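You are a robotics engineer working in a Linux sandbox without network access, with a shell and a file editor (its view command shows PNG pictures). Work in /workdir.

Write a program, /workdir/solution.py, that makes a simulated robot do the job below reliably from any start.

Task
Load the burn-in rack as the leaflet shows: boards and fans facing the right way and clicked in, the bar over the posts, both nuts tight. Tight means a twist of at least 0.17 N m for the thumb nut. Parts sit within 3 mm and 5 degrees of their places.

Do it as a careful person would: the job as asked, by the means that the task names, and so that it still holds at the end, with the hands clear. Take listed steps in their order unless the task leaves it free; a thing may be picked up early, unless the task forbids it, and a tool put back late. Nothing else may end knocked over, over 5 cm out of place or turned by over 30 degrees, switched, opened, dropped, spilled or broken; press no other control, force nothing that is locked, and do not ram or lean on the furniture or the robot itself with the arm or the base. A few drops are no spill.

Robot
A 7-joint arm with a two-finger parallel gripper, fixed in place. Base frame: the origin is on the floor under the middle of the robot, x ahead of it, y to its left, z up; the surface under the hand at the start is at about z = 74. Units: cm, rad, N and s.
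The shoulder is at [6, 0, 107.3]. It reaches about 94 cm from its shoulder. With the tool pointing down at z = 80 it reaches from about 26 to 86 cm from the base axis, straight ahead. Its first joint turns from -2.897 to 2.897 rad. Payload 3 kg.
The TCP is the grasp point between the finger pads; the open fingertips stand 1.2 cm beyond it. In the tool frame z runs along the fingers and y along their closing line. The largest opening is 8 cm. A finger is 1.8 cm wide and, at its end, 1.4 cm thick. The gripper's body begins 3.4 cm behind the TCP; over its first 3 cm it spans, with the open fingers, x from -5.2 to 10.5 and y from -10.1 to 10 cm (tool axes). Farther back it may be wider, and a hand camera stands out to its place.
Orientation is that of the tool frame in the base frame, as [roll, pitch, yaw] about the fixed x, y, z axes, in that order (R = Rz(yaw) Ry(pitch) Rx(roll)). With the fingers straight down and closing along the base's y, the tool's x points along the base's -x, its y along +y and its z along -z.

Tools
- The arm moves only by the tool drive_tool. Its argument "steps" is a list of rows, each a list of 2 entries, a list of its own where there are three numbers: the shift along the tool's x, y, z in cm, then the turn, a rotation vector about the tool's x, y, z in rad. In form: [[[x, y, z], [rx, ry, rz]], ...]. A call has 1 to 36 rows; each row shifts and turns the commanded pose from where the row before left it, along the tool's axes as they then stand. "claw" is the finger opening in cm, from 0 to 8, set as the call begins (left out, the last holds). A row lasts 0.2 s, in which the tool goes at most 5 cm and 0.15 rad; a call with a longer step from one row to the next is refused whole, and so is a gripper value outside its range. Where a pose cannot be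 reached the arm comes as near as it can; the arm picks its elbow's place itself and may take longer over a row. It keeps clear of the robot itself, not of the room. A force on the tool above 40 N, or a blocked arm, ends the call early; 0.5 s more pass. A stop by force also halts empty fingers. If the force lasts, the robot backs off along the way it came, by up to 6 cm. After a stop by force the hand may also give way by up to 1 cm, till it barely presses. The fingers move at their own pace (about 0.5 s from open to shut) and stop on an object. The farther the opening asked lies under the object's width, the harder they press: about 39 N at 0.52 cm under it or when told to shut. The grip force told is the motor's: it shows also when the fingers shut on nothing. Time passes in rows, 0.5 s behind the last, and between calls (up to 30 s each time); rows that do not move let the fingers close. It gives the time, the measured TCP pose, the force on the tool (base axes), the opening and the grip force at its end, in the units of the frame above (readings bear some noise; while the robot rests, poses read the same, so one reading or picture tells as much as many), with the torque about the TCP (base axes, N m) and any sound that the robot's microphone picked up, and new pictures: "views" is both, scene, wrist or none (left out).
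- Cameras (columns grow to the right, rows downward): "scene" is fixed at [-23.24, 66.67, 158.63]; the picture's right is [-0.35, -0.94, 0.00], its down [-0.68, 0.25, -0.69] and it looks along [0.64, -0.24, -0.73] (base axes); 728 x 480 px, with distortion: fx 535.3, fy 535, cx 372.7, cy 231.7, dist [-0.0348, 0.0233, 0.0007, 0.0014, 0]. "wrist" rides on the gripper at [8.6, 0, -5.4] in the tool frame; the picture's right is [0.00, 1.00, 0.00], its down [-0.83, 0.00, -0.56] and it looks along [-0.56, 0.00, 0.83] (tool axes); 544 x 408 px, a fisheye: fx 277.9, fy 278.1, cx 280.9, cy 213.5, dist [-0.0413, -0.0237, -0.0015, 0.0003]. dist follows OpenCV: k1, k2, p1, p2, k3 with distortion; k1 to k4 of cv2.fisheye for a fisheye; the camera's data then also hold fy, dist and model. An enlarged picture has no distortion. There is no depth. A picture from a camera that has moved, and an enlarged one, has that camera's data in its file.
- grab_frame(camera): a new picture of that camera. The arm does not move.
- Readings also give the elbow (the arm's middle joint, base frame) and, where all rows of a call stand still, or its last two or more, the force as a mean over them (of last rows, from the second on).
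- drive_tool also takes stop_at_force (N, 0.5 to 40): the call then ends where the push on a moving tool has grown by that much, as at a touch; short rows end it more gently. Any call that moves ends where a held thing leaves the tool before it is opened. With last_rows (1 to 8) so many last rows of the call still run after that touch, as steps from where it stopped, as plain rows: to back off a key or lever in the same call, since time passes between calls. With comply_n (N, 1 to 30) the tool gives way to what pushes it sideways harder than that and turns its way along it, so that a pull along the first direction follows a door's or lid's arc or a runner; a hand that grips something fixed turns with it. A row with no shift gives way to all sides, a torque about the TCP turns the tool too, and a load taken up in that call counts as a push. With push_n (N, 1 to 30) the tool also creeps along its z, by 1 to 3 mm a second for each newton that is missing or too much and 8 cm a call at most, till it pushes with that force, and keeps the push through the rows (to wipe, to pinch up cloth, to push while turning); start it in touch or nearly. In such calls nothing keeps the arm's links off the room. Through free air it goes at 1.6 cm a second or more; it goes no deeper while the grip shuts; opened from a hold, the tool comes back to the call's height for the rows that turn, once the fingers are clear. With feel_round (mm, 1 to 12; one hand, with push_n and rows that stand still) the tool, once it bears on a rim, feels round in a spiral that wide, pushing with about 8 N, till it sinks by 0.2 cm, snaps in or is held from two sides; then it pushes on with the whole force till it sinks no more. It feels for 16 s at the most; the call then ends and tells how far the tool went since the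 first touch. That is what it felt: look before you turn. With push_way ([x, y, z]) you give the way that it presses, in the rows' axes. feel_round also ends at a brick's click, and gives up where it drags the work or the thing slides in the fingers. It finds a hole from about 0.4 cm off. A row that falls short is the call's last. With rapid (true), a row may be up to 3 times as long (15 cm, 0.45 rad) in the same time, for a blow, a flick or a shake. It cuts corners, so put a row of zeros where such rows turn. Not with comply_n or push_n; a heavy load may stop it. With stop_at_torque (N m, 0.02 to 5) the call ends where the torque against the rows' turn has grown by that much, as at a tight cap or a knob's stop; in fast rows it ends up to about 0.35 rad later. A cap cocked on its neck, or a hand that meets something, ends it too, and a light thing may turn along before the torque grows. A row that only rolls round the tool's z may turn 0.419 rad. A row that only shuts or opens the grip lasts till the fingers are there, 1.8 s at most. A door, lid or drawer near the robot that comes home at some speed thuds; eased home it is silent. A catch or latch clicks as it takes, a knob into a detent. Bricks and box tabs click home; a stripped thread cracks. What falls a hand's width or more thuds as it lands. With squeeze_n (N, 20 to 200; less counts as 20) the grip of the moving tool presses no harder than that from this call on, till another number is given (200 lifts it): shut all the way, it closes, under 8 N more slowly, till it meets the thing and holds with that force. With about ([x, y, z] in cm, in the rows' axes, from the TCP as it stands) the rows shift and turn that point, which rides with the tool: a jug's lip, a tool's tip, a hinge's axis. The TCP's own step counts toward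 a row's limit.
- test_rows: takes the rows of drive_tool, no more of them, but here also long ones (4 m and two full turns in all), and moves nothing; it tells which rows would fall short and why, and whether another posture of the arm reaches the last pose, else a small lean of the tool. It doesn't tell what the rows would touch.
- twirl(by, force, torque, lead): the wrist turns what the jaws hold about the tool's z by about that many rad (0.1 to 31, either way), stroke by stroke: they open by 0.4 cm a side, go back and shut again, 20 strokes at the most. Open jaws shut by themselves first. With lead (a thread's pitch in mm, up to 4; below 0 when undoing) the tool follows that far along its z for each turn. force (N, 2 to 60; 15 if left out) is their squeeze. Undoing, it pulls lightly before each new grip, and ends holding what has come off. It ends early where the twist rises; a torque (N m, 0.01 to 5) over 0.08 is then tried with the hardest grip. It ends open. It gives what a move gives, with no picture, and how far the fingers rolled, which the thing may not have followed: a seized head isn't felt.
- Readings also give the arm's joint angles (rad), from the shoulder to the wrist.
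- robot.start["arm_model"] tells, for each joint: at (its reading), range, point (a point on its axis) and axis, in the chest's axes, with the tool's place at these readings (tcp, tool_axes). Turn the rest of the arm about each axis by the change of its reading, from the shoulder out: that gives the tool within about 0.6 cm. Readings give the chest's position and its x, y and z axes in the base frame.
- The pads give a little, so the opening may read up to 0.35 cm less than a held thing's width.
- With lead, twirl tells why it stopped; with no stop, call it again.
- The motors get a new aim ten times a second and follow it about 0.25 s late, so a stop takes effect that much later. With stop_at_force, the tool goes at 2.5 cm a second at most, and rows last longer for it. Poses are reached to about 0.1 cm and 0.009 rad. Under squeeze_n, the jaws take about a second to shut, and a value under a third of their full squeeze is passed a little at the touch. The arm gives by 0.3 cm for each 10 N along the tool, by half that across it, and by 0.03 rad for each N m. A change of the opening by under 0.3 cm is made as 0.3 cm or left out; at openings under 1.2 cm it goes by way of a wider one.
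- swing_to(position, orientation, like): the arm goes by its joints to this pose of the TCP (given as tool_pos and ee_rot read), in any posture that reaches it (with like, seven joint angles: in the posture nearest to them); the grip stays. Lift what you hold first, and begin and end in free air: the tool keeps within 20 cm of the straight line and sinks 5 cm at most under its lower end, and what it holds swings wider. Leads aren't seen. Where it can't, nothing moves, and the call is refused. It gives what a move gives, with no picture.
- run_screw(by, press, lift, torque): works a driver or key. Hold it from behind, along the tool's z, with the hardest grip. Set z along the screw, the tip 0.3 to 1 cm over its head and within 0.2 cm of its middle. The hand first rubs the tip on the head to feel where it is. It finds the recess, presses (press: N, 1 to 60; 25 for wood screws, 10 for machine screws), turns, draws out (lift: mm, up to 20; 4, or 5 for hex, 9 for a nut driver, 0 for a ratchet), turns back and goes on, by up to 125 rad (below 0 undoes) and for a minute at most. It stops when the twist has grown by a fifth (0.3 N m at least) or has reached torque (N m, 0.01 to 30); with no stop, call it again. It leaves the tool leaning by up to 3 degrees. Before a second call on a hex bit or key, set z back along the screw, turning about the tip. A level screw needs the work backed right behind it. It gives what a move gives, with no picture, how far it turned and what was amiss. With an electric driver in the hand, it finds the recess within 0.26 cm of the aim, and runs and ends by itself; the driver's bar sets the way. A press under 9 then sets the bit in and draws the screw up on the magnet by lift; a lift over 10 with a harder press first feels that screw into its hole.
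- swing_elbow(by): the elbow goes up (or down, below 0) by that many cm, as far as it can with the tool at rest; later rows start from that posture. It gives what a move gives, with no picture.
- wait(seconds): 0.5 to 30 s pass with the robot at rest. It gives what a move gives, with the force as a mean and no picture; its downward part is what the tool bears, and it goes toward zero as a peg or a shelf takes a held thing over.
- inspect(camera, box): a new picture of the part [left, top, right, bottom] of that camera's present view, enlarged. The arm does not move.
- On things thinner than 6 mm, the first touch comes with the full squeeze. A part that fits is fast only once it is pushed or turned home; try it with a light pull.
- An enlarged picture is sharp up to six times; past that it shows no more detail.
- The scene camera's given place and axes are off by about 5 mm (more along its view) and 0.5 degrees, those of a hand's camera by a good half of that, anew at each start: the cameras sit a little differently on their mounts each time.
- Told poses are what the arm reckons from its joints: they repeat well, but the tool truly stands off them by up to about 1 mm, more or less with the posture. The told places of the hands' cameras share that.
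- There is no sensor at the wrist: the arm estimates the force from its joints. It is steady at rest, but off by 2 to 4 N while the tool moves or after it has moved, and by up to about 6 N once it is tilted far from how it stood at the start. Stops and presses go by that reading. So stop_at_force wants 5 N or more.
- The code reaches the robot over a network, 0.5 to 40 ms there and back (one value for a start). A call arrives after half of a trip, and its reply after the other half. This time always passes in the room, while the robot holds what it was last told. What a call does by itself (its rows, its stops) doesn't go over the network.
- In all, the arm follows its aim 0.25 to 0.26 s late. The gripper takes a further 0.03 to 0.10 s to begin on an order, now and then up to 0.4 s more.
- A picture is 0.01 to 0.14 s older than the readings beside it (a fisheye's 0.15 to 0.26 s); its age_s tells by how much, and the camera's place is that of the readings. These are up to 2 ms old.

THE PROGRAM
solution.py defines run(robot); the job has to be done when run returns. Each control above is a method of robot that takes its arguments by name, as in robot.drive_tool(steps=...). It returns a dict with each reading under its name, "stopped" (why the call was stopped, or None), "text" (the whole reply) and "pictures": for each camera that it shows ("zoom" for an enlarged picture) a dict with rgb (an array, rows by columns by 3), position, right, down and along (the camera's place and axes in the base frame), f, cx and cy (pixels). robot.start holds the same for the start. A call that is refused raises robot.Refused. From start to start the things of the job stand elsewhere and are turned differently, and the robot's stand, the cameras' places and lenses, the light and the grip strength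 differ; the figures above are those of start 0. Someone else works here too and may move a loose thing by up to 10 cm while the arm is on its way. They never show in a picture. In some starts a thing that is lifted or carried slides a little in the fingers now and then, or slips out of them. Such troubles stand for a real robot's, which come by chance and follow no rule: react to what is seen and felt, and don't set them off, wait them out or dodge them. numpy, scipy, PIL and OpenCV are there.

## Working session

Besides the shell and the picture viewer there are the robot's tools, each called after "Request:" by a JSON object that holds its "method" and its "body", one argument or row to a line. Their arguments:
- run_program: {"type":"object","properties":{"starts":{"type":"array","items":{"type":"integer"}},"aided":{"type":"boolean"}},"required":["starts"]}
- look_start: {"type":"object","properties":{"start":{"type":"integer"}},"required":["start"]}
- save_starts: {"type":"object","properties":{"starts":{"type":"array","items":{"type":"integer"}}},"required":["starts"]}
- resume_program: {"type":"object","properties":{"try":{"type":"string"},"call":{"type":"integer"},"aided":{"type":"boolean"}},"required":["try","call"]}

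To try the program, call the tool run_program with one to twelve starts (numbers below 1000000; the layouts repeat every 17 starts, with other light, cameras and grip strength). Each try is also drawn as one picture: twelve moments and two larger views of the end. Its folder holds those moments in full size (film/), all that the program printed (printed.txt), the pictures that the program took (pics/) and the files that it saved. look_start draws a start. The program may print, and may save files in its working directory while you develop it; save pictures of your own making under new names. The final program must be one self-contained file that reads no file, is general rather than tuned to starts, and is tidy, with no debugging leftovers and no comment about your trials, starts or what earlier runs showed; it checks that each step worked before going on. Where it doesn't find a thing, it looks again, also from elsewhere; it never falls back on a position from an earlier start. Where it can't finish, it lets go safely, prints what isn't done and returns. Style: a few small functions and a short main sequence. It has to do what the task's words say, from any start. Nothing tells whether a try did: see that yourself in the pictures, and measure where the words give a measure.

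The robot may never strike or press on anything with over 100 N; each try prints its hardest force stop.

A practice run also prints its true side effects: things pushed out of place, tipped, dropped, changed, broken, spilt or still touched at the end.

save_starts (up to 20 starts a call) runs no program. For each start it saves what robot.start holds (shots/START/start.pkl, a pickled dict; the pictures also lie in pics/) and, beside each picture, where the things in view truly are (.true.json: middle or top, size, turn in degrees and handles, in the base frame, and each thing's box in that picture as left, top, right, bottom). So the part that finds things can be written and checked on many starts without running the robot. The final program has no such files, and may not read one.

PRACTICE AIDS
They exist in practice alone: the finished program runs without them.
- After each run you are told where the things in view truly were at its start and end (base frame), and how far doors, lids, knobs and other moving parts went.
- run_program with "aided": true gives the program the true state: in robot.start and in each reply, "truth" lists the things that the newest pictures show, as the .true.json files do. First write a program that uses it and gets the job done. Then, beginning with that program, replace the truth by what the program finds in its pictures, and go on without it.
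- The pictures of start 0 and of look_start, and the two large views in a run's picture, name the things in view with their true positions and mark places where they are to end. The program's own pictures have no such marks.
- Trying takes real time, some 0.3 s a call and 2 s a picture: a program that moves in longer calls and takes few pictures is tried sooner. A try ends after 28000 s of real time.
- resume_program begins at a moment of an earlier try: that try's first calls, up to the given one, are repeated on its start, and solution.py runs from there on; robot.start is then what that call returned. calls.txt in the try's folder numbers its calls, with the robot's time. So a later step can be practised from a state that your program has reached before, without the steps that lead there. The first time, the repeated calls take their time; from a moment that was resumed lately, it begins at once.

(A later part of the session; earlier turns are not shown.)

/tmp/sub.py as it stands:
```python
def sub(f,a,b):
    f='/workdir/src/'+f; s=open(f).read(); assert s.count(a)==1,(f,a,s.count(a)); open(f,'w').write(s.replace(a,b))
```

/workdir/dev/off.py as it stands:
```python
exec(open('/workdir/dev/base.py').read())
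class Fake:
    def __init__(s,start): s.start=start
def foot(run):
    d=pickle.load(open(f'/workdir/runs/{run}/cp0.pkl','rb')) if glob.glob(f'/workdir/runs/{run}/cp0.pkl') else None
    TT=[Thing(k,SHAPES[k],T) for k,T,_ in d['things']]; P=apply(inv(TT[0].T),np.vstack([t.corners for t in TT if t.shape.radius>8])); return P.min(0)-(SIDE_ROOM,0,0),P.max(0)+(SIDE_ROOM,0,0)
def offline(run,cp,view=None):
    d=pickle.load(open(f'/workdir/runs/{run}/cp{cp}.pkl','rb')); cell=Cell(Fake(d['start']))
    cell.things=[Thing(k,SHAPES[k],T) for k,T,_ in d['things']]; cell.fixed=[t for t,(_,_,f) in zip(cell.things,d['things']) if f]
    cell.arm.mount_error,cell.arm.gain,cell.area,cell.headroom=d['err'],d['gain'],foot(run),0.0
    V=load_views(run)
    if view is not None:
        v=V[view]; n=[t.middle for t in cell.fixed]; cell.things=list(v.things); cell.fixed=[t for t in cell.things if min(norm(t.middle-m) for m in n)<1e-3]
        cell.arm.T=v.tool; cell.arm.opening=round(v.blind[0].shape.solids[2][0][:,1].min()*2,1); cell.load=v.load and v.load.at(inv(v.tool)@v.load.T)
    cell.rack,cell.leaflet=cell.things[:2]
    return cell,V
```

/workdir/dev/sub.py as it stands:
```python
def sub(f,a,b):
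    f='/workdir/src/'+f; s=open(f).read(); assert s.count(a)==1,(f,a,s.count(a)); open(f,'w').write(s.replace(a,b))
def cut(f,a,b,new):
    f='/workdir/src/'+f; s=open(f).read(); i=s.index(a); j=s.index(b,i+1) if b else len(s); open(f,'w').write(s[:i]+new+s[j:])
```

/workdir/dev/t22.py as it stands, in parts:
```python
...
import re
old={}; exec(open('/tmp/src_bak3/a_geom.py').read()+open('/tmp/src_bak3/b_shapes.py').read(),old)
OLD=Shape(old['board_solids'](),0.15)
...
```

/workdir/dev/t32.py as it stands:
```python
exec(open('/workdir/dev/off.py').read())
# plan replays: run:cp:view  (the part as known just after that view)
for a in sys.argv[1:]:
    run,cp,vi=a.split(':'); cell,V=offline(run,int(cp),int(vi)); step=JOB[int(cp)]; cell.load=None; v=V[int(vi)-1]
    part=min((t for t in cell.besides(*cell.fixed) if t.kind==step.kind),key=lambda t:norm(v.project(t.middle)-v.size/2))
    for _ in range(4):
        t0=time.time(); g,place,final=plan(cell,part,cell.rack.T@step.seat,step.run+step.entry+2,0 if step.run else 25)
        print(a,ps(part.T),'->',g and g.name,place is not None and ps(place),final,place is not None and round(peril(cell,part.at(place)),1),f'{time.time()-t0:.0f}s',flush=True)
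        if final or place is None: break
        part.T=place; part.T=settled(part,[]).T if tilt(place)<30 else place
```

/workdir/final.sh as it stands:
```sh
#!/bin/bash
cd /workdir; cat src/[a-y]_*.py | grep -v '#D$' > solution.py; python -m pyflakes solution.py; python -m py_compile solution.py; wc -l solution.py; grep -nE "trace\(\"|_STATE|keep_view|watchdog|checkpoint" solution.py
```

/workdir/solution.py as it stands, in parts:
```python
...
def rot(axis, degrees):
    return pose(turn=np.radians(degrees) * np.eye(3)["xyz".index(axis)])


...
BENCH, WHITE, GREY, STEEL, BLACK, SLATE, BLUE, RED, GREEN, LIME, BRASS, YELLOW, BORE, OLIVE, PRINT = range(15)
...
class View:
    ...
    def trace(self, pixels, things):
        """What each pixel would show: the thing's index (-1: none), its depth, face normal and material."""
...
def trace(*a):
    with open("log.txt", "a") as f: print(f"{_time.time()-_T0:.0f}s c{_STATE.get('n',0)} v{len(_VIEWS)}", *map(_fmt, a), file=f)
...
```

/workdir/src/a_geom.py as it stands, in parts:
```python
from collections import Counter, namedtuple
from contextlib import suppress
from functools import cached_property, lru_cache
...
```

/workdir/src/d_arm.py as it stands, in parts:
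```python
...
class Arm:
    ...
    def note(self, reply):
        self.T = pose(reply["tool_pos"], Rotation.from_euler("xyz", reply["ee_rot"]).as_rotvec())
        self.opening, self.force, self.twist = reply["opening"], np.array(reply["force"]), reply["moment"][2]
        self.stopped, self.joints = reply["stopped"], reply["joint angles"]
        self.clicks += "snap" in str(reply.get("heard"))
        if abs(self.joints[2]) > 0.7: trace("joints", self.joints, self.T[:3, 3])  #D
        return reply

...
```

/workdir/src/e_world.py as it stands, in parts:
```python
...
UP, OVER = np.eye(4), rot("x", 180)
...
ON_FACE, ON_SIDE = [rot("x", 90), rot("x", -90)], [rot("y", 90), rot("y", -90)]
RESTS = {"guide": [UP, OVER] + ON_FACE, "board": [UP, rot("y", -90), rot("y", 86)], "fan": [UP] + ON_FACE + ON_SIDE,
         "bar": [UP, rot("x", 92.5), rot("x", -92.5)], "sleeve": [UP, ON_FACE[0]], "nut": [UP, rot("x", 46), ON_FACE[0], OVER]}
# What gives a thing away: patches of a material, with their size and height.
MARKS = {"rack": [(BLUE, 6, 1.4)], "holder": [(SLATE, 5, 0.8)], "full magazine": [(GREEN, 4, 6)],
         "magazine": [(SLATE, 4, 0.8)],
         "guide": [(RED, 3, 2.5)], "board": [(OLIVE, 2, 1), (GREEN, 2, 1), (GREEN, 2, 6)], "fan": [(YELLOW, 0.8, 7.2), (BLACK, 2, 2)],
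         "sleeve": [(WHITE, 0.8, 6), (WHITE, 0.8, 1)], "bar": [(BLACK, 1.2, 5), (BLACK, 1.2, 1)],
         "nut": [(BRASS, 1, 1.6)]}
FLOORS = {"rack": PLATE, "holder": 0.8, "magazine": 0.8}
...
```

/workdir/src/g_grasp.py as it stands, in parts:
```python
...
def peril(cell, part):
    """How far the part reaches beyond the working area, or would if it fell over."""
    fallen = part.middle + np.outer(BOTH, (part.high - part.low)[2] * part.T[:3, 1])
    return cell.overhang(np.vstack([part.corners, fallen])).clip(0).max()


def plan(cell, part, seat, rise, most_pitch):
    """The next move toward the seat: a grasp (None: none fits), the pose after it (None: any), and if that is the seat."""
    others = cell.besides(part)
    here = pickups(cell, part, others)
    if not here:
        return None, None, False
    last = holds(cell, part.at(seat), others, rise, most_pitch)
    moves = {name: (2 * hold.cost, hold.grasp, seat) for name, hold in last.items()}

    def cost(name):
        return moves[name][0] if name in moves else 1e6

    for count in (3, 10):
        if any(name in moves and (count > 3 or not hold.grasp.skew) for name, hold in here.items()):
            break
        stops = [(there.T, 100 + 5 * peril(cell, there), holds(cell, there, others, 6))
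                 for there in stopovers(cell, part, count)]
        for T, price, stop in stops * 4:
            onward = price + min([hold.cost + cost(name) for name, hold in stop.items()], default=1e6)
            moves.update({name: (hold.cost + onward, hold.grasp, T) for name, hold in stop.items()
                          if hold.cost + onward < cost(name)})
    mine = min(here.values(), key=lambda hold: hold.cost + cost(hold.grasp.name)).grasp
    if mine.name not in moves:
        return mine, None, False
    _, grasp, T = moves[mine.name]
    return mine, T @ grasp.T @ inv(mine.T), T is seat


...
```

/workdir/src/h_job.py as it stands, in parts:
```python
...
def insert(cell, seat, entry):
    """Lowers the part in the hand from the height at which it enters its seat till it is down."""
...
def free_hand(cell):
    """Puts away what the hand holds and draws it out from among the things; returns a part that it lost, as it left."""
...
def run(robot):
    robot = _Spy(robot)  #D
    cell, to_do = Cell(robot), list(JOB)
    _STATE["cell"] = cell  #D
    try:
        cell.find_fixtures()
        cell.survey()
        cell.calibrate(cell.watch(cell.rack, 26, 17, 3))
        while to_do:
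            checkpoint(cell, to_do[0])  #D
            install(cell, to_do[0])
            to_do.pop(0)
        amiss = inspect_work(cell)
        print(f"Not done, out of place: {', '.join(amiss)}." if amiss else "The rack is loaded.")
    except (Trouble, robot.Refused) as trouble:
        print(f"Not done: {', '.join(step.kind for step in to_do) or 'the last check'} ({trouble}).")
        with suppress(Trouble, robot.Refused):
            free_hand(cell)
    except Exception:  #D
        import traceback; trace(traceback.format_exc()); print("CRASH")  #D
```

```bash
cd /workdir && cp -r src /tmp/src_bak8 && cat dev/base.py | head -20; python - <<'E'
import sys; sys.path.insert(0,'dev')
from sub import *
sub('g_grasp.py','100 + 5 * peril(cell, there)','100 + 15 * peril(cell, there)')
E
python dev/t32.py 035_start104:1:76
```

```text
import pickle,sys,time,json,glob
sys.path.insert(0,'/workdir/dev')
for f in sorted(glob.glob('/workdir/src/[a-y]_*.py')): exec(compile(open(f).read(),f,'exec'))
from lm import tile
np.set_printoptions(precision=2,suppress=True,linewidth=170)
def trace(*a): print(*a)
def watchdog(): pass
def told(p):
    T=np.eye(4); T[:3,:3]=Rotation.from_matrix(np.c_[p['right'],p['down'],p['along']]).as_matrix(); T[:3,3]=p['position']; return T
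def mkview(p,H=np.eye(4)):
    rgb=p['rgb']
    if p.get('model')=='radial':
        K=np.array([[p['f'],0,p['cx']],[0,p['fy'],p['cy']],[0,0,1]]); rgb=cv2.undistort(rgb,K,p['dist'])
    return View(rgb,p['f'],(p['cx'],p['cy']),told(p)@H)
def overlay(v,things,others=(),z=1):
    im=cv2.resize(v.rgb,None,fx=z,fy=z,interpolation=cv2.INTER_CUBIC)
    for t in things:
        o=Outline(v,t,[x for x in list(things)+list(others) if x is not t],0.2,most=1500)
        if not len(o.index): continue
        off,cl=o.peaks(1.5)
035_start104:1:76 [41.01 33.54 75.09] yaw -45.0 tilt 92.7 -> None False False False 3s
```

```bash
cd /workdir && python dev/t32.py 035_start104:1:86 035_start104:1:90
```

```text
035_start104:1:86 [31.32 43.09 75.13] yaw 134.9 tilt 96.4 -> (9, 1, -45) [-2.   59.9  74.59] yaw -0.0 tilt 90.0 False 6.2 20s
035_start104:1:86 [-2.   59.9  74.59] yaw -0.0 tilt 90.0 -> (7, -1, 7) [ 7.9 66.  83.5] yaw 14.0 tilt 90.0 False 5.5 19s
035_start104:1:86 [ 7.9 66.  83.5] yaw 14.0 tilt 90.0 -> (5, -1, 45) [10. 70. 74.] yaw 45.0 tilt 0.0 False 0.0 30s
035_start104:1:86 [10. 70. 74.] yaw 45.0 tilt 0.0 -> (0, -1, 0) [38.14 38.37 75.36] yaw -45.0 tilt 0.0 True 0.0 1s
035_start104:1:90 [20.63 45.63 75.46] yaw 46.0 tilt 90.5 -> (14, -1, 0) [-2.   59.9  74.59] yaw 180.0 tilt 90.0 False 6.2 22s
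035_start104:1:90 [-2.   59.9  74.59] yaw 180.0 tilt 90.0 -> (10, -1, 7) [ 7.9 66.  83.5] yaw -166.0 tilt 90.0 False 5.5 23s
035_start104:1:90 [ 7.9 66.  83.5] yaw -166.0 tilt 90.0 -> (6, 1, 45) [10. 70. 74.] yaw -135.0 tilt 0.0 False 0.0 39s
035_start104:1:90 [10. 70. 74.] yaw -135.0 tilt 0.0 -> (0, -1, 0) [38.14 38.37 75.36] yaw -45.0 tilt 0.0 True 0.0 1s
```

```bash
cd /workdir && python - <<'E'
import sys; sys.path.insert(0,'dev')
from sub import *
sub('a_geom.py','from collections import Counter, namedtuple\n','''"""Loads the burn-in rack as its leaflet shows: guides, boards, fans, sleeves, the bar and the thumb nuts.

Every thing has a shape of convex solids, which is fitted to the pictures to find it, to aim it and to check its seat.
A part that cannot go straight to its seat is first laid down anew; one that slips is searched for and taken again.
"""
from collections import Counter, namedtuple
''')
sub('h_job.py','''    except (Trouble, robot.Refused) as trouble:
        print(f"Not done: {', '.join(step.kind for step in to_do) or 'the last check'} ({trouble}).")
        with suppress(Trouble, robot.Refused):
            free_hand(cell)
    except Exception:  #D
        import traceback; trace(traceback.format_exc()); print("CRASH")  #D
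''','''    except Exception as trouble:
        import traceback; trace(traceback.format_exc())  #D
        print(f"Not done: {', '.join(step.kind for step in to_do) or 'the last check'} ({trouble}).")
        with suppress(Trouble, robot.Refused):
            free_hand(cell)
''')
E
./final.sh; awk 'length>128' solution.py | wc -l; tail -22 solution.py; md5sum solution.py
```

```text
1849 solution.py
1
    """Draws the hand back from the rack, and names the parts that are out of place."""
    cell.arm.grip(8)
    views = cell.watch(cell.rack, 32, 17, 3)
    return [part.kind for part, seat in cell.seats.items()
            if not in_place(cell, part, seat, views) and not sits(cell, part, seat)]


def run(robot):
    cell, to_do = Cell(robot), list(JOB)
    try:
        cell.find_fixtures()
        cell.survey()
        cell.calibrate(cell.watch(cell.rack, 26, 17, 3))
        while to_do:
            install(cell, to_do[0])
            to_do.pop(0)
        amiss = inspect_work(cell)
        print(f"Not done, out of place: {', '.join(amiss)}." if amiss else "The rack is loaded.")
    except Exception as trouble:
        print(f"Not done: {', '.join(step.kind for step in to_do) or 'the last check'} ({trouble}).")
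        with suppress(Trouble, robot.Refused):
            free_hand(cell)
afc657c2bb4c6de920e553badc6ece84  solution.py
python3.13: No module named pyflakes
```

```bash
cd /workdir && awk 'length>124 {print FILENAME": "FNR": "length}' solution.py | head -30; cat > dev/lint.py <<'E'
import ast,builtins,re,collections
s=open('/workdir/solution.py').read(); t=ast.parse(s)
defs=set(); 
for n in ast.walk(t):
    if isinstance(n,(ast.FunctionDef,ast.ClassDef)): defs.add(n.name)
    if isinstance(n,(ast.Import,ast.ImportFrom)): defs|={(a.asname or a.name) for a in n.names}
for n in t.body:
    if isinstance(n,ast.Assign):
        for x in ast.walk(n.targets[0]):
            if isinstance(x,ast.Name): defs.add(x.id)
words=collections.Counter(re.findall(r'\w+',s))
print('unused',[d for d in defs if words[d]<2])
stores={n.id for n in ast.walk(t) if isinstance(n,ast.Name) and not isinstance(n.ctx,ast.Load)}|{a.arg for n in ast.walk(t) if isinstance(n,ast.arguments) for a in n.args+n.kwonlyargs+[x for x in (n.vararg,n.kwarg) if x]}|{n.name for n in ast.walk(t) if isinstance(n,ast.ExceptHandler)}
print('undefined',{n.id for n in ast.walk(t) if isinstance(n,ast.Name)}-defs-stores-set(dir(builtins)))
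for f in ast.walk(t):
    if isinstance(f,ast.FunctionDef):
        st={n.id for n in ast.walk(f) if isinstance(n,ast.Name) and isinstance(n.ctx,ast.Store)}|{a.arg for a in f.args.args}
        ld={n.id for n in ast.walk(f) if isinstance(n,ast.Name) and isinstance(n.ctx,ast.Load)}
        u=st-ld-{'_','self'}
        if u: print('unused local',f.name,u)
at=collections.Counter(n.attr for n in ast.walk(t) if isinstance(n,ast.Attribute) and isinstance(n.ctx,ast.Load))
print('unread attrs',{n.attr for n in ast.walk(t) if isinstance(n,ast.Attribute) and isinstance(n.ctx,ast.Store)}-set(at))
print('longest',sorted(((f.end_lineno-f.lineno+1,f.name) for f in ast.walk(t) if isinstance(f,ast.FunctionDef)),reverse=True)[:8])
E
python dev/lint.py
```

```text
solution.py: 697: 128
solution.py: 783: 127
solution.py: 787: 134
solution.py: 1142: 125
solution.py: 1217: 125
solution.py: 1220: 126
solution.py: 1393: 127
solution.py: 1405: 128
solution.py: 1516: 126
solution.py: 1597: 127
solution.py: 1695: 125
solution.py: 1745: 126
unused []
undefined set()
unused local search_leaflet {'row'}
unread attrs {'force'}
longest [(38, '__init__'), (30, 'move_on'), (29, 'low_way'), (29, 'fit'), (27, '__init__'), (26, 'plan'), (25, 'scatter'), (22, 'tour')]
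```

```bash
cd /workdir && python - <<'E'
import sys; sys.path.insert(0,'dev')
from sub import *
sub('d_arm.py','''        self.opening, self.force, self.twist = reply["opening"], np.array(reply["force"]), reply["moment"][2]
''','''        self.opening, self.twist = reply["opening"], reply["moment"][2]
        self.force = np.array(reply["force"])  #D
''')
sub('e_world.py','''MARKS = {"rack": [(BLUE, 6, 1.4)], "holder": [(SLATE, 5, 0.8)], "full magazine": [(GREEN, 4, 6)],
         "magazine": [(SLATE, 4, 0.8)],
         "guide": [(RED, 3, 2.5)], "board": [(OLIVE, 2, 1), (GREEN, 2, 1), (GREEN, 2, 6)], "fan": [(YELLOW, 0.8, 7.2), (BLACK, 2, 2)],
         "sleeve": [(WHITE, 0.8, 6), (WHITE, 0.8, 1)], "bar": [(BLACK, 1.2, 5), (BLACK, 1.2, 1)],
         "nut": [(BRASS, 1, 1.6)]}''','''MARKS = {"rack": [(BLUE, 6, 1.4)], "holder": [(SLATE, 5, 0.8)], "magazine": [(SLATE, 4, 0.8)],
         "full magazine": [(GREEN, 4, 6)], "board": [(OLIVE, 2, 1), (GREEN, 2, 1), (GREEN, 2, 6)],
         "guide": [(RED, 3, 2.5)], "fan": [(YELLOW, 0.8, 7.2), (BLACK, 2, 2)], "nut": [(BRASS, 1, 1.6)],
         "sleeve": [(WHITE, 0.8, 6), (WHITE, 0.8, 1)], "bar": [(BLACK, 1.2, 5), (BLACK, 1.2, 1)]}''')
sub('e_world.py','''RESTS = {"guide": [UP, OVER] + ON_FACE, "board": [UP, rot("y", -90), rot("y", 86)], "fan": [UP] + ON_FACE + ON_SIDE,
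         "bar": [UP, rot("x", 92.5), rot("x", -92.5)], "sleeve": [UP, ON_FACE[0]], "nut": [UP, rot("x", 46), ON_FACE[0], OVER]}''',
'''RESTS = {"guide": [UP, OVER] + ON_FACE, "board": [UP, rot("y", -90), rot("y", 86)], "fan": [UP] + ON_FACE + ON_SIDE,
         "bar": [UP, rot("x", 92.5), rot("x", -92.5)], "sleeve": [UP, ON_FACE[0]],
         "nut": [UP, rot("x", 46), ON_FACE[0], OVER]}''')
E
./final.sh 2>/dev/null; python dev/lint.py; for n in $(awk 'length>124 {print FNR}' solution.py); do sed -n ${n}p solution.py; done
```

```text
1849 solution.py
unused []
undefined set()
unused local search_leaflet {'row'}
unread attrs set()
longest [(38, '__init__'), (30, 'move_on'), (29, 'low_way'), (29, 'fit'), (27, '__init__'), (26, 'plan'), (25, 'scatter'), (22, 'tour')]
            J = np.concatenate([np.cross(axes, p[:, None] - points) / 30, axes], 2) * np.array([1, 1, 0.3, 1, 1, 1, 1])[:, None]
                merit = 2 * in_sight(eye, thing, self.besides(thing)) - norm(eye - point) / 15 + 3 * min(norm(side[:2]), 0.3)
                  if norm((place - self.arm.shoulder)[:2]) < 92 and not (abs(apply(leaflet, place)[:2] - (0, 12)) < 20).all()
        thing = search(kind, views, [hunch.middle for hunch in hunches[:1]] + places, self.things, self.sure, hunches=hunches)
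            + [there for there in slots if all(there.gap(other) > 0.2 or other.kind in ("rack", "guide") for other in others)])
        if room > 0.3 and peril(cell, there) < 2 and min(map(there.gap, cell.things)) > 1 and pickups(cell, there, cell.things):
        loose.sort(key=lambda thing: (min(thing.gap(due), thing.gap(due.at(raised(seat, 4)))) < 1, -(cell.tries[thing] // 2)))
        spread = [0.15 * slack ** 0.8, 0.05 * slack ** 0.6, 0.15 * slack ** 0.8, 0.4 * slack ** 0.6, 1.5 * slack, slack ** 0.6]
        arm.settle(shift(*start[:2], height + GRIPS["nut"][0].point[2]) @ rot("z", heading(arm.T[:3, 0]) + 180) @ DOWN, 0.05)
    return norm(off[:2, 3]) < 0.25 and off[2, 3] < step.run + 0.45 and norm(rotvec(off)[:2 + (step.kind not in ROUND)]) < 0.07
```

```bash
cd /workdir && cp -r src /tmp/src_bak9 && md5sum solution.py
```

```text
d5831e4aeadc099c850cdefc0b7627bf  solution.py
```

Request:
{"method": "run_program", "body": {
  "starts": [118,119,120,121,122,123,124,125,126,127,128,129]
}}

```text
start 118: the program ran to its end; ended at 2266 s after 1034 calls; force stops 0; side effects: none; picture: runs/036_start118/film.png
truly, at the start (base frame, cm): card guide middle [56.0, 16.8, 76.1], turned 138.0 degrees; spacer sleeve middle [59.3, 35.4, 78.2], turned -53.0 degrees; card guide middle [59.3, 20.9, 76.1], turned -41.0 degrees; spacer sleeve middle [68.4, 23.4, 78.2], turned -53.0 degrees; hold-down bar middle [33.3, 36.3, 76.8], turned -40.0 degrees; burn-in board middle [14.9, 71.7, 79.4], turned -166.0 degrees; burn-in board middle [18.1, 72.5, 79.4], turned -166.0 degrees; burn-in board middle [21.3, 73.3, 79.4], turned -166.0 degrees; burn-in board middle [24.5, 74.1, 79.4], turned -166.0 degrees; burn-in board middle [27.7, 74.9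, 79.4], turned -166.0 degrees; burn-in board middle [30.9, 75.7, 79.4], turned -166.0 degrees; cooling fan middle [60.3, 55.3, 75.2], turned -116.0 degrees; thumb nut middle [62.6, 36.5, 75.5], turned -64.0 degrees; cooling fan middle [72.6, 30.0, 78.2], turned -53.0 degrees; thumb nut middle [65.4, 27.3, 75.5], turned -53.0 degrees; fittings holder middle [66.7, 31.5, 75.1], turned -53.0 degrees
truly, at the end (base frame, cm): card guide middle [46.4, 53.4, 77.5], turned -45.0 degrees; spacer sleeve middle [36.7, 61.5, 78.8], turned -3.0 degrees; card guide middle [41.8, 48.8, 77.5], turned 135.0 degrees; hold-down bar middle [45.5, 52.6, 85.1], turned -45.0 degrees; burn-in board middle [39.2, 56.0, 80.8], turned -45.0 degrees; burn-in board middle [41.3, 53.9, 80.8], turned -45.0 degrees; burn-in board middle [43.4, 51.8, 80.8], turned -45.0 degrees; burn-in board middle [45.5, 49.6, 80.8], turned -45.0 degrees; burn-in board middle [47.7, 47.5, 80.8], turned -45.0 degrees; burn-in board middle [49.8, 45.4, 80.8], turned -45.0 degrees; cooling fan middle [45.9, 58.9, 78.8], turned -45.0 degrees; thumb nut middle [54.4, 43.8, 83.8], turned 6.0 degrees; cooling fan middle [51.8, 53.0, 78.8], turned -45.0 degrees; thumb nut middle [36.7, 61.4, 83.8], turned -12.0 degrees; board holder middle [23.4, 73.6, 74.7], turned -76.0 degrees; fittings holder middle [66.7, 31.5, 75.1], turned -53.0 degrees
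The rack is loaded.

start 119: the program ran to its end; ended at 2109 s after 976 calls; force stops 0; side effects: none; picture: runs/036_start119/film.png
truly, at the start (base frame, cm): card guide middle [58.5, 14.9, 76.1], turned -45.0 degrees; spacer sleeve middle [58.1, 37.1, 78.2], turned -45.0 degrees; card guide middle [59.9, 22.2, 76.1], turned 131.0 degrees; spacer sleeve middle [68.7, 26.5, 78.2], turned -45.0 degrees; hold-down bar middle [36.9, 44.2, 76.8], turned -49.0 degrees; burn-in board middle [18.5, 71.6, 79.4], turned -160.0 degrees; burn-in board middle [21.6, 72.8, 79.4], turned -160.0 degrees; burn-in board middle [24.7, 73.9, 79.4], turned -160.0 degrees; burn-in board middle [27.8, 75.0, 79.4], turned -160.0 degrees; burn-in board middle [30.9, 76.1, 79.4], turned -160.0 degrees; burn-in board middle [34.0, 77.3, 79.4], turned -160.0 degrees; cooling fan middle [65.1, 40.4, 78.2], turned -45.0 degrees; thumb nut middle [63.5, 34.3, 75.5], turned 62.0 degrees; cooling fan middle [72.0, 33.6, 78.2], turned -45.0 degrees; thumb nut middle [82.7, 28.8, 74.7], turned -121.0 degrees; board holder middle [26.7, 74.6, 74.7], turned -70.0 degrees
truly, at the end (base frame, cm): card guide middle [46.4, 53.4, 77.5], turned -45.0 degrees; spacer sleeve middle [36.7, 61.5, 78.8], turned -41.0 degrees; card guide middle [41.8, 48.8, 77.5], turned 135.0 degrees; hold-down bar middle [45.5, 52.7, 85.1], turned 135.0 degrees; burn-in board middle [39.2, 56.0, 80.8], turned -45.0 degrees; burn-in board middle [41.3, 53.9, 80.8], turned -45.0 degrees; burn-in board middle [43.4, 51.8, 80.8], turned -45.0 degrees; burn-in board middle [45.5, 49.6, 80.8], turned -45.0 degrees; burn-in board middle [47.7, 47.5, 80.8], turned -45.0 degrees; burn-in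 board middle [49.8, 45.4, 80.8], turned -45.0 degrees; cooling fan middle [51.8, 53.0, 78.8], turned -45.0 degrees; thumb nut middle [54.4, 43.8, 83.8], turned 43.0 degrees; cooling fan middle [45.9, 58.9, 78.8], turned -45.0 degrees; thumb nut middle [36.7, 61.4, 83.8], turned -93.0 degrees; board holder middle [26.6, 74.7, 74.7], turned -70.0 degrees; leaflet middle [69.7, 61.4, 87.3], turned -55.0 degrees
The rack is loaded.

start 120: the program ran to its end; ended at 2011 s after 942 calls; force stops 0; side effects: none; picture: runs/036_start120/film.png
truly, at the start (base frame, cm): card guide middle [52.8, 21.1, 76.1], turned -59.0 degrees; spacer sleeve middle [55.2, 31.0, 78.2], turned -44.0 degrees; card guide middle [59.8, 44.3, 76.1], turned 43.0 degrees; spacer sleeve middle [66.0, 20.5, 78.2], turned -44.0 degrees; hold-down bar middle [29.6, 34.4, 76.8], turned -36.0 degrees; burn-in board middle [12.5, 53.0, 79.4], turned -123.0 degrees; burn-in board middle [14.3, 55.8, 79.4], turned -123.0 degrees; burn-in board middle [16.2, 58.5, 79.4], turned -123.0 degrees; burn-in board middle [18.0, 61.3, 79.4], turned -123.0 degrees; burn-in board middle [19.8, 64.0, 79.4], turned -123.0 degrees; burn-in board middle [21.6, 66.8, 79.4], turned -123.0 degrees; cooling fan middle [62.3, 34.3, 78.2], turned -44.0 degrees; thumb nut middle [58.7, 27.6, 75.5], turned -44.0 degrees; cooling fan middle [69.1, 27.6, 78.2], turned -44.0 degrees; thumb nut middle [74.6, 34.5, 74.7], turned 135.0 degrees; fittings holder middle [63.1, 28.2, 75.1], turned -44.0 degrees
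truly, at the end (base frame, cm): card guide middle [42.9, 49.9, 77.5], turned -45.0 degrees; card guide middle [38.2, 45.3, 77.5], turned 135.0 degrees; spacer sleeve middle [33.2, 57.9, 78.8], turned -7.0 degrees; hold-down bar middle [42.0, 49.1, 85.1], turned -45.0 degrees; burn-in board middle [35.6, 52.5, 80.8], turned -45.0 degrees; burn-in board middle [37.8, 50.3, 80.8], turned -45.0 degrees; burn-in board middle [39.9, 48.2, 80.8], turned -45.0 degrees; burn-in board middle [42.0, 46.1, 80.8], turned -45.0 degrees; burn-in board middle [44.1, 44.0, 80.8], turned -45.0 degrees; burn-in board middle [46.3, 41.9, 80.8], turned -45.0 degrees; cooling fan middle [48.3, 49.4, 78.8], turned -45.0 degrees; thumb nut middle [50.8, 40.2, 83.8], turned -39.0 degrees; cooling fan middle [42.4, 55.4, 78.8], turned -45.0 degrees; thumb nut middle [33.2, 57.9, 83.8], turned -169.0 degrees; board holder middle [17.4, 60.2, 74.7], turned -34.0 degrees; leaflet middle [53.9, 77.5, 87.3], turned -55.0 degrees
The rack is loaded.

start 121: the program ran to its end; ended at 2351 s after 1018 calls; force stops 0; side effects: none; picture: runs/036_start121/film.png
truly, at the start (base frame, cm): card guide middle [73.4, 28.2, 76.1], turned 116.0 degrees; spacer sleeve middle [54.7, 20.3, 78.2], turned -49.0 degrees; card guide middle [51.2, 10.3, 76.1], turned 150.0 degrees; spacer sleeve middle [64.5, 8.9, 78.2], turned -49.0 degrees; hold-down bar middle [36.1, 31.7, 76.8], turned -53.0 degrees; burn-in board middle [15.7, 51.3, 79.4], turned -123.0 degrees; burn-in board middle [17.6, 54.0, 79.4], turned -123.0 degrees; burn-in board middle [19.4, 56.8, 79.4], turned -123.0 degrees; burn-in board middle [21.2, 59.5, 79.4], turned -123.0 degrees; burn-in board middle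 [23.0, 62.3, 79.4], turned -123.0 degrees; burn-in board middle [24.8, 65.1, 79.4], turned -123.0 degrees; cooling fan middle [62.0, 23.0, 78.2], turned -49.0 degrees; thumb nut middle [58.7, 18.4, 75.5], turned 150.0 degrees; cooling fan middle [68.3, 15.8, 78.2], turned -49.0 degrees; thumb nut middle [60.4, 13.3, 75.5], turned 7.0 degrees; fittings holder middle [62.2, 16.9, 75.1], turned -49.0 degrees
truly, at the end (base frame, cm): card guide middle [38.2, 38.2, 77.5], turned 135.0 degrees; spacer sleeve middle [33.2, 50.9, 78.8], turned -33.0 degrees; card guide middle [42.8, 42.8, 77.5], turned -45.0 degrees; spacer sleeve middle [50.9, 33.1, 78.8], turned 53.0 degrees; hold-down bar middle [42.0, 42.0, 85.1], turned 135.0 degrees; burn-in board middle [35.6, 45.4, 80.8], turned -45.0 degrees; burn-in board middle [37.8, 43.3, 80.8], turned -45.0 degrees; burn-in board middle [39.9, 41.1, 80.8], turned -45.0 degrees; burn-in board middle [42.0, 39.0, 80.8], turned -45.0 degrees; burn-in board middle [44.1, 36.9, 80.8], turned -45.0 degrees; burn-in board middle [46.3, 34.8, 80.8], turned -45.0 degrees; cooling fan middle [42.4, 48.3, 78.8], turned -45.0 degrees; thumb nut middle [50.8, 33.2, 83.8], turned 153.0 degrees; cooling fan middle [48.3, 42.3, 78.8], turned -45.0 degrees; thumb nut middle [33.2, 50.8, 83.8], turned 32.0 degrees; leaflet middle [55.6, 64.9, 87.3], turned -65.0 degrees
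The rack is loaded.

start 122: the program ran to its end; ended at 2192 s after 985 calls; force stops 0; side effects: none; picture: runs/036_start122/film.png
truly, at the start (base frame, cm): card guide middle [54.1, 4.6, 76.1], turned 126.0 degrees; spacer sleeve middle [50.1, 23.0, 78.2], turned -50.0 degrees; card guide middle [69.7, 35.4, 76.1], turned -67.0 degrees; spacer sleeve middle [59.8, 11.5, 78.2], turned -50.0 degrees; hold-down bar middle [29.4, 30.1, 76.8], turned -54.0 degrees; burn-in board middle [10.6, 47.5, 79.4], turned -102.0 degrees; burn-in board middle [11.3, 50.7, 79.4], turned -102.0 degrees; burn-in board middle [11.9, 54.0, 79.4], turned -102.0 degrees; burn-in board middle [12.6, 57.2, 79.4], turned -102.0 degrees; burn-in board middle [13.3, 60.4, 79.4], turned -102.0 degrees; burn-in board middle [14.0, 63.6, 79.4], turned -102.0 degrees; cooling fan middle [57.5, 25.6, 78.2], turned -50.0 degrees; thumb nut middle [54.5, 21.4, 75.5], turned 4.0 degrees; cooling fan middle [63.6, 18.2, 78.2], turned -50.0 degrees; thumb nut middle [77.1, 16.5, 74.7], turned 48.0 degrees; board holder middle [12.4, 56.0, 74.7], turned -12.0 degrees
truly, at the end (base frame, cm): card guide middle [39.3, 39.3, 77.5], turned -45.0 degrees; spacer sleeve middle [29.7, 47.3, 78.8], turned -3.0 degrees; card guide middle [34.7, 34.6, 77.5], turned 135.0 degrees; spacer sleeve middle [47.4, 29.6, 78.8], turned 22.0 degrees; hold-down bar middle [38.5, 38.4, 85.1], turned 135.0 degrees; burn-in board middle [32.1, 41.9, 80.8], turned -45.0 degrees; burn-in board middle [34.2, 39.7, 80.8], turned -45.0 degrees; burn-in board middle [36.3, 37.6, 80.8], turned -45.0 degrees; burn-in board middle [38.5, 35.5, 80.8], turned -45.0 degrees; burn-in board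 middle [40.6, 33.4, 80.8], turned -45.0 degrees; burn-in board middle [42.7, 31.2, 80.8], turned -45.0 degrees; cooling fan middle [44.8, 38.8, 78.8], turned -45.0 degrees; thumb nut middle [47.3, 29.6, 83.8], turned 92.0 degrees; cooling fan middle [38.8, 44.8, 78.8], turned -45.0 degrees; thumb nut middle [29.6, 47.3, 83.8], turned 60.0 degrees; leaflet middle [46.9, 64.4, 87.3], turned -28.0 degrees
The rack is loaded.

start 123: the program ran to its end; ended at 2054 s after 924 calls; force stops 0; side effects: none; picture: runs/036_start123/film.png
truly, at the start (base frame, cm): card guide middle [52.8, 21.8, 76.1], turned 49.0 degrees; spacer sleeve middle [61.4, 18.5, 78.2], turned -33.0 degrees; card guide middle [63.6, 4.9, 76.1], turned -48.0 degrees; spacer sleeve middle [73.9, 10.3, 78.2], turned -33.0 degrees; hold-down bar middle [35.4, 28.2, 76.8], turned 118.0 degrees; burn-in board middle [13.4, 41.9, 79.4], turned -128.0 degrees; burn-in board middle [15.4, 44.5, 79.4], turned -128.0 degrees; burn-in board middle [17.4, 47.1, 79.4], turned -128.0 degrees; burn-in board middle [19.5, 49.7, 79.4], turned -128.0 degrees; burn-in board middle [21.5, 52.3, 79.4], turned -128.0 degrees; burn-in board middle [23.5, 54.9, 79.4], turned -128.0 degrees; cooling fan middle [67.7, 23.1, 78.2], turned -33.0 degrees; thumb nut middle [65.5, 15.8, 75.5], turned -33.0 degrees; cooling fan middle [75.7, 17.9, 78.2], turned -33.0 degrees; thumb nut middle [69.8, 13.0, 75.5], turned -33.0 degrees; board holder middle [18.7, 48.8, 74.7], turned -38.0 degrees
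truly, at the end (base frame, cm): card guide middle [41.7, 34.6, 77.5], turned 135.0 degrees; spacer sleeve middle [54.4, 29.6, 78.8], turned 74.0 degrees; card guide middle [46.4, 39.3, 77.5], turned -45.0 degrees; spacer sleeve middle [36.8, 47.3, 78.8], turned 20.0 degrees; hold-down bar middle [45.5, 38.5, 85.1], turned -45.0 degrees; burn-in board middle [39.2, 41.9, 80.8], turned -45.0 degrees; burn-in board middle [41.3, 39.7, 80.8], turned -45.0 degrees; burn-in board middle [43.4, 37.6, 80.8], turned -45.0 degrees; burn-in board middle [45.5, 35.5, 80.8], turned -45.0 degrees; burn-in board middle [47.7, 33.4, 80.8], turned -45.0 degrees; burn-in board middle [49.8, 31.3, 80.8], turned -45.0 degrees; cooling fan middle [51.8, 38.8, 78.8], turned -45.0 degrees; thumb nut middle [54.4, 29.6, 83.8], turned -27.0 degrees; cooling fan middle [45.9, 44.8, 78.8], turned -45.0 degrees; thumb nut middle [36.7, 47.3, 83.8], turned -25.0 degrees; leaflet middle [69.9, 50.4, 87.3], turned -53.0 degrees
The rack is loaded.

start 124: the program ran to its end; ended at 2608 s after 1170 calls; force stops 0; side effects: none; picture: runs/036_start124/film.png
truly, at the start (base frame, cm): card guide middle [58.1, 18.5, 76.1], turned -35.0 degrees; spacer sleeve middle [66.4, 28.4, 78.2], turned -24.0 degrees; card guide middle [59.8, 36.4, 76.1], turned -135.0 degrees; spacer sleeve middle [80.1, 22.2, 78.2], turned -24.0 degrees; hold-down bar middle [41.1, 41.7, 76.8], turned -40.0 degrees; burn-in board middle [25.3, 55.2, 79.4], turned -110.0 degrees; burn-in board middle [26.5, 58.3, 79.4], turned -110.0 degrees; burn-in board middle [27.6, 61.4, 79.4], turned -110.0 degrees; burn-in board middle [28.7, 64.5, 79.4], turned -110.0 degrees; burn-in board middle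 [29.9, 67.6, 79.4], turned -110.0 degrees; burn-in board middle [31.0, 70.7, 79.4], turned -110.0 degrees; cooling fan middle [71.9, 33.9, 78.2], turned -24.0 degrees; thumb nut middle [70.9, 26.3, 75.5], turned -24.0 degrees; cooling fan middle [80.6, 29.9, 78.2], turned -24.0 degrees; thumb nut middle [76.2, 26.2, 75.5], turned 77.0 degrees; board holder middle [28.3, 63.4, 74.7], turned -20.0 degrees
truly, at the end (base frame, cm): card guide middle [49.9, 49.9, 77.5], turned -45.0 degrees; spacer sleeve middle [57.9, 40.2, 78.8], turned 54.0 degrees; card guide middle [45.3, 45.3, 77.5], turned 135.0 degrees; spacer sleeve middle [40.2, 57.9, 78.8], turned 27.0 degrees; hold-down bar middle [49.1, 49.1, 85.1], turned 135.0 degrees; burn-in board middle [42.7, 52.5, 80.8], turned -45.0 degrees; burn-in board middle [44.8, 50.3, 80.8], turned -45.0 degrees; burn-in board middle [46.9, 48.2, 80.8], turned -45.0 degrees; burn-in board middle [49.1, 46.1, 80.8], turned -45.0 degrees; burn-in board middle [51.2, 44.0, 80.8], turned -45.0 degrees; burn-in board middle [53.3, 41.9, 80.8], turned -45.0 degrees; cooling fan middle [55.4, 49.4, 78.8], turned -45.0 degrees; thumb nut middle [40.2, 57.9, 83.8], turned -43.0 degrees; cooling fan middle [49.4, 55.4, 78.8], turned -45.0 degrees; thumb nut middle [57.9, 40.2, 83.8], turned 49.0 degrees; leaflet middle [77.8, 63.6, 87.3], turned -41.0 degrees
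The rack is loaded.

start 125: the program ran to its end; ended at 2687 s after 1202 calls; force stops 0; side effects: none; picture: runs/036_start125/film.png
truly, at the start (base frame, cm): card guide middle [45.1, 3.4, 76.1], turned -37.0 degrees; spacer sleeve middle [56.8, 24.0, 78.2], turned -49.0 degrees; card guide middle [61.1, 2.6, 76.1], turned 101.0 degrees; spacer sleeve middle [66.6, 12.6, 78.2], turned -49.0 degrees; hold-down bar middle [36.4, 22.5, 76.8], turned -35.0 degrees; burn-in board middle [14.9, 50.8, 79.4], turned -126.0 degrees; burn-in board middle [16.8, 53.5, 79.4], turned -126.0 degrees; burn-in board middle [18.7, 56.2, 79.4], turned -126.0 degrees; burn-in board middle [20.7, 58.9, 79.4], turned -126.0 degrees; burn-in board middle [22.6, 61.5, 79.4], turned -126.0 degrees; burn-in board middle [24.5, 64.2, 79.4], turned -126.0 degrees; cooling fan middle [64.1, 26.7, 78.2], turned -49.0 degrees; thumb nut middle [60.0, 20.3, 75.5], turned -49.0 degrees; cooling fan middle [70.4, 19.4, 78.2], turned -49.0 degrees; thumb nut middle [63.4, 16.3, 75.5], turned -49.0 degrees; leaflet middle [63.5, 52.4, 87.3], turned -47.0 degrees
truly, at the end (base frame, cm): card guide middle [34.7, 34.7, 77.5], turned 135.0 degrees; spacer sleeve middle [47.3, 29.7, 78.8], turned 23.0 degrees; card guide middle [39.3, 39.3, 77.5], turned -45.0 degrees; spacer sleeve middle [29.7, 47.3, 78.8], turned -6.0 degrees; hold-down bar middle [38.5, 38.5, 85.1], turned 135.0 degrees; burn-in board middle [32.1, 41.9, 80.8], turned -45.0 degrees; burn-in board middle [34.2, 39.7, 80.8], turned -45.0 degrees; burn-in board middle [36.3, 37.6, 80.8], turned -45.0 degrees; burn-in board middle [38.5, 35.5, 80.8], turned -45.0 degrees; burn-in board middle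 [40.6, 33.4, 80.8], turned -45.0 degrees; burn-in board middle [42.7, 31.3, 80.8], turned -45.0 degrees; cooling fan middle [44.8, 38.8, 78.8], turned -45.0 degrees; thumb nut middle [47.3, 29.6, 83.8], turned -26.0 degrees; cooling fan middle [38.8, 44.8, 78.8], turned -45.0 degrees; thumb nut middle [29.6, 47.3, 83.8], turned -44.0 degrees; leaflet middle [63.5, 52.4, 87.3], turned -47.0 degrees
The rack is loaded.

start 126: the program ran to its end; ended at 3040 s after 1280 calls; force stops 0; side effects: none; picture: runs/036_start126/film.png
truly, at the start (base frame, cm): card guide middle [68.1, 6.6, 76.1], turned -54.0 degrees; spacer sleeve middle [59.7, 31.3, 78.2], turned -53.0 degrees; card guide middle [46.4, 29.1, 76.1], turned -35.0 degrees; spacer sleeve middle [68.7, 19.3, 78.2], turned -53.0 degrees; hold-down bar middle [38.7, 26.7, 76.8], turned -49.0 degrees; burn-in board middle [23.4, 58.0, 79.4], turned -117.0 degrees; burn-in board middle [24.9, 61.0, 79.4], turned -117.0 degrees; burn-in board middle [26.4, 63.9, 79.4], turned -117.0 degrees; burn-in board middle [27.9, 66.8, 79.4], turned -117.0 degrees; burn-in board middle [29.4, 69.8, 79.4], turned -117.0 degrees; burn-in board middle [31.0, 72.7, 79.4], turned -117.0 degrees; cooling fan middle [67.2, 33.5, 78.2], turned -53.0 degrees; thumb nut middle [64.4, 28.5, 75.5], turned 77.0 degrees; cooling fan middle [72.9, 25.8, 78.2], turned -53.0 degrees; thumb nut middle [65.8, 23.2, 75.5], turned -53.0 degrees
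truly, at the end (base frame, cm): card guide middle [46.4, 46.4, 77.5], turned -45.0 degrees; spacer sleeve middle [36.7, 54.3, 78.8], turned -50.0 degrees; card guide middle [41.8, 41.7, 77.5], turned 135.0 degrees; spacer sleeve middle [54.4, 36.6, 78.8], turned 54.0 degrees; hold-down bar middle [45.6, 45.6, 85.1], turned -45.0 degrees; burn-in board middle [39.2, 48.9, 80.8], turned -45.0 degrees; burn-in board middle [41.3, 46.8, 80.8], turned -45.0 degrees; burn-in board middle [43.4, 44.7, 80.8], turned -45.0 degrees; burn-in board middle [45.5, 42.6, 80.8], turned -45.0 degrees; burn-in board middle [47.7, 40.4, 80.8], turned -45.0 degrees; burn-in board middle [49.8, 38.3, 80.8], turned -45.0 degrees; cooling fan middle [51.8, 45.9, 78.8], turned -45.0 degrees; thumb nut middle [54.4, 36.7, 83.8], turned 92.0 degrees; cooling fan middle [45.9, 51.8, 78.8], turned -45.0 degrees; thumb nut middle [36.7, 54.4, 83.8], turned -40.0 degrees; leaflet middle [66.9, 68.7, 87.3], turned -46.0 degrees
The rack is loaded.

start 127: the program ran to its end; ended at 3094 s after 1361 calls; force stops 0; side effects: none; picture: runs/036_start127/film.png
truly, at the start (base frame, cm): card guide middle [73.5, -54.0, 76.1], turned -169.0 degrees; spacer sleeve middle [63.3, -32.5, 78.2], turned -90.0 degrees; card guide middle [74.2, -10.4, 76.1], turned -104.0 degrees; spacer sleeve middle [63.3, -47.5, 78.2], turned -90.0 degrees; hold-down bar middle [43.1, -10.5, 76.8], turned -90.0 degrees; burn-in board middle [56.6, 19.3, 79.4], turned -173.0 degrees; burn-in board middle [59.9, 19.7, 79.4], turned -173.0 degrees; burn-in board middle [63.1, 20.1, 79.4], turned -173.0 degrees; burn-in board middle [66.4, 20.5, 79.4], turned -173.0 degrees; burn-in board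 middle [69.7, 20.8, 79.4], turned -173.0 degrees; burn-in board middle [73.0, 21.2, 79.4], turned -173.0 degrees; cooling fan middle [70.6, -35.2, 78.2], turned -90.0 degrees; thumb nut middle [64.0, -26.9, 74.7], turned -60.0 degrees; cooling fan middle [70.6, -44.8, 78.2], turned -90.0 degrees; thumb nut middle [64.5, -41.5, 75.5], turned -90.0 degrees; board holder middle [65.2, 20.3, 74.7], turned -83.0 degrees
truly, at the end (base frame, cm): card guide middle [65.6, -10.0, 77.5], turned -90.0 degrees; spacer sleeve middle [64.4, -22.5, 78.8], turned -146.0 degrees; card guide middle [59.0, -10.0, 77.5], turned 90.0 degrees; spacer sleeve middle [64.5, 2.5, 78.8], turned -19.0 degrees; hold-down bar middle [64.4, -10.1, 85.1], turned -90.0 degrees; burn-in board middle [62.3, -3.1, 80.8], turned -90.0 degrees; burn-in board middle [62.3, -6.1, 80.8], turned -90.0 degrees; burn-in board middle [62.3, -9.1, 80.8], turned -90.0 degrees; burn-in board middle [62.3, -12.1, 80.8], turned -90.0 degrees; burn-in board middle [62.3, -15.1, 80.8], turned -90.0 degrees; burn-in board middle [62.3, -18.1, 80.8], turned -89.0 degrees; cooling fan middle [69.1, -14.2, 78.8], turned -90.0 degrees; thumb nut middle [64.4, -22.5, 83.8], turned -125.0 degrees; cooling fan middle [69.1, -5.8, 78.8], turned -90.0 degrees; thumb nut middle [64.4, 2.5, 83.8], turned -60.0 degrees; leaflet middle [92.6, -15.1, 87.3], turned -86.0 degrees
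The rack is loaded.

start 128: the program ran to its end; ended at 2388 s after 1062 calls; force stops 0; side effects: none; picture: runs/036_start128/film.png
truly, at the start (base frame, cm): card guide middle [49.7, 14.6, 76.1], turned 112.0 degrees; spacer sleeve middle [56.8, 29.0, 78.2], turned -52.0 degrees; card guide middle [33.0, 34.1, 76.1], turned -50.0 degrees; spacer sleeve middle [66.0, 17.2, 78.2], turned -52.0 degrees; hold-down bar middle [30.6, 30.6, 76.8], turned -45.0 degrees; burn-in board middle [14.9, 45.5, 79.4], turned -140.0 degrees; burn-in board middle [17.4, 47.6, 79.4], turned -140.0 degrees; burn-in board middle [20.0, 49.7, 79.4], turned -140.0 degrees; burn-in board middle [22.5, 51.8, 79.4], turned -140.0 degrees; burn-in board middle [25.0, 53.9, 79.4], turned -140.0 degrees; burn-in board middle [27.6, 56.0, 79.4], turned -140.0 degrees; cooling fan middle [64.2, 31.4, 78.2], turned -52.0 degrees; thumb nut middle [59.8, 25.1, 75.5], turned -52.0 degrees; cooling fan middle [72.9, 30.2, 75.2], turned 127.0 degrees; thumb nut middle [82.0, 17.5, 74.7], turned 1.0 degrees; board holder middle [21.6, 51.1, 74.7], turned -50.0 degrees
truly, at the end (base frame, cm): card guide middle [42.8, 42.8, 77.5], turned -45.0 degrees; spacer sleeve middle [33.1, 50.8, 78.8], turned -34.0 degrees; card guide middle [38.2, 38.2, 77.5], turned 135.0 degrees; spacer sleeve middle [50.8, 33.1, 78.8], turned 51.0 degrees; hold-down bar middle [42.0, 42.1, 85.1], turned -45.0 degrees; burn-in board middle [35.6, 45.4, 80.8], turned -45.0 degrees; burn-in board middle [37.8, 43.3, 80.8], turned -45.0 degrees; burn-in board middle [39.9, 41.2, 80.8], turned -45.0 degrees; burn-in board middle [42.0, 39.0, 80.8], turned -45.0 degrees; burn-in board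 middle [44.1, 36.9, 80.8], turned -45.0 degrees; burn-in board middle [46.2, 34.8, 80.8], turned -45.0 degrees; cooling fan middle [48.3, 42.4, 78.8], turned -45.0 degrees; thumb nut middle [50.8, 33.2, 83.8], turned -73.0 degrees; cooling fan middle [42.4, 48.3, 78.8], turned -45.0 degrees; thumb nut middle [33.2, 50.8, 83.8], turned 42.0 degrees; leaflet middle [47.4, 64.8, 87.3], turned -44.0 degrees
The rack is loaded.

start 129: the program ran to its end; ended at 2123 s after 951 calls; force stops 0; side effects: none; picture: runs/036_start129/film.png
truly, at the start (base frame, cm): card guide middle [44.6, 6.4, 76.1], turned 128.0 degrees; spacer sleeve middle [62.9, 12.6, 78.2], turned -47.0 degrees; card guide middle [63.2, 0.5, 76.1], turned 150.0 degrees; spacer sleeve middle [73.1, 1.7, 78.2], turned -47.0 degrees; hold-down bar middle [38.6, 21.8, 76.8], turned 133.0 degrees; burn-in board middle [15.9, 44.2, 79.4], turned -169.0 degrees; burn-in board middle [19.2, 44.8, 79.4], turned -169.0 degrees; burn-in board middle [22.4, 45.5, 79.4], turned -169.0 degrees; burn-in board middle [25.6, 46.1, 79.4], turned -169.0 degrees; burn-in board middle [28.9, 46.8, 79.4], turned -169.0 degrees; burn-in board middle [32.1, 47.4, 79.4], turned -169.0 degrees; cooling fan middle [70.0, 15.7, 78.2], turned -47.0 degrees; thumb nut middle [66.2, 9.1, 75.5], turned -47.0 degrees; cooling fan middle [76.6, 8.6, 78.2], turned -47.0 degrees; thumb nut middle [69.8, 5.3, 75.5], turned -47.0 degrees; leaflet middle [62.2, 46.2, 87.3], turned -40.0 degrees
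truly, at the end (base frame, cm): card guide middle [41.7, 27.6, 77.5], turned 135.0 degrees; spacer sleeve middle [54.4, 22.5, 78.8], turned -96.0 degrees; card guide middle [46.4, 32.2, 77.5], turned -45.0 degrees; spacer sleeve middle [36.8, 40.3, 78.8], turned -7.0 degrees; hold-down bar middle [45.6, 31.4, 85.1], turned -45.0 degrees; burn-in board middle [39.2, 34.8, 80.8], turned -45.0 degrees; burn-in board middle [41.3, 32.7, 80.8], turned -45.0 degrees; burn-in board middle [43.4, 30.5, 80.8], turned -45.0 degrees; burn-in board middle [45.5, 28.4, 80.8], turned -45.0 degrees; burn-in board middle [47.7, 26.3, 80.8], turned -45.0 degrees; burn-in board middle [49.8, 24.2, 80.8], turned -45.0 degrees; cooling fan middle [51.8, 31.7, 78.8], turned -45.0 degrees; thumb nut middle [54.4, 22.6, 83.8], turned -45.0 degrees; cooling fan middle [45.9, 37.7, 78.8], turned -45.0 degrees; thumb nut middle [36.7, 40.2, 83.8], turned 1.0 degrees; leaflet middle [62.2, 46.2, 87.3], turned -40.0 degrees
The rack is loaded.
```

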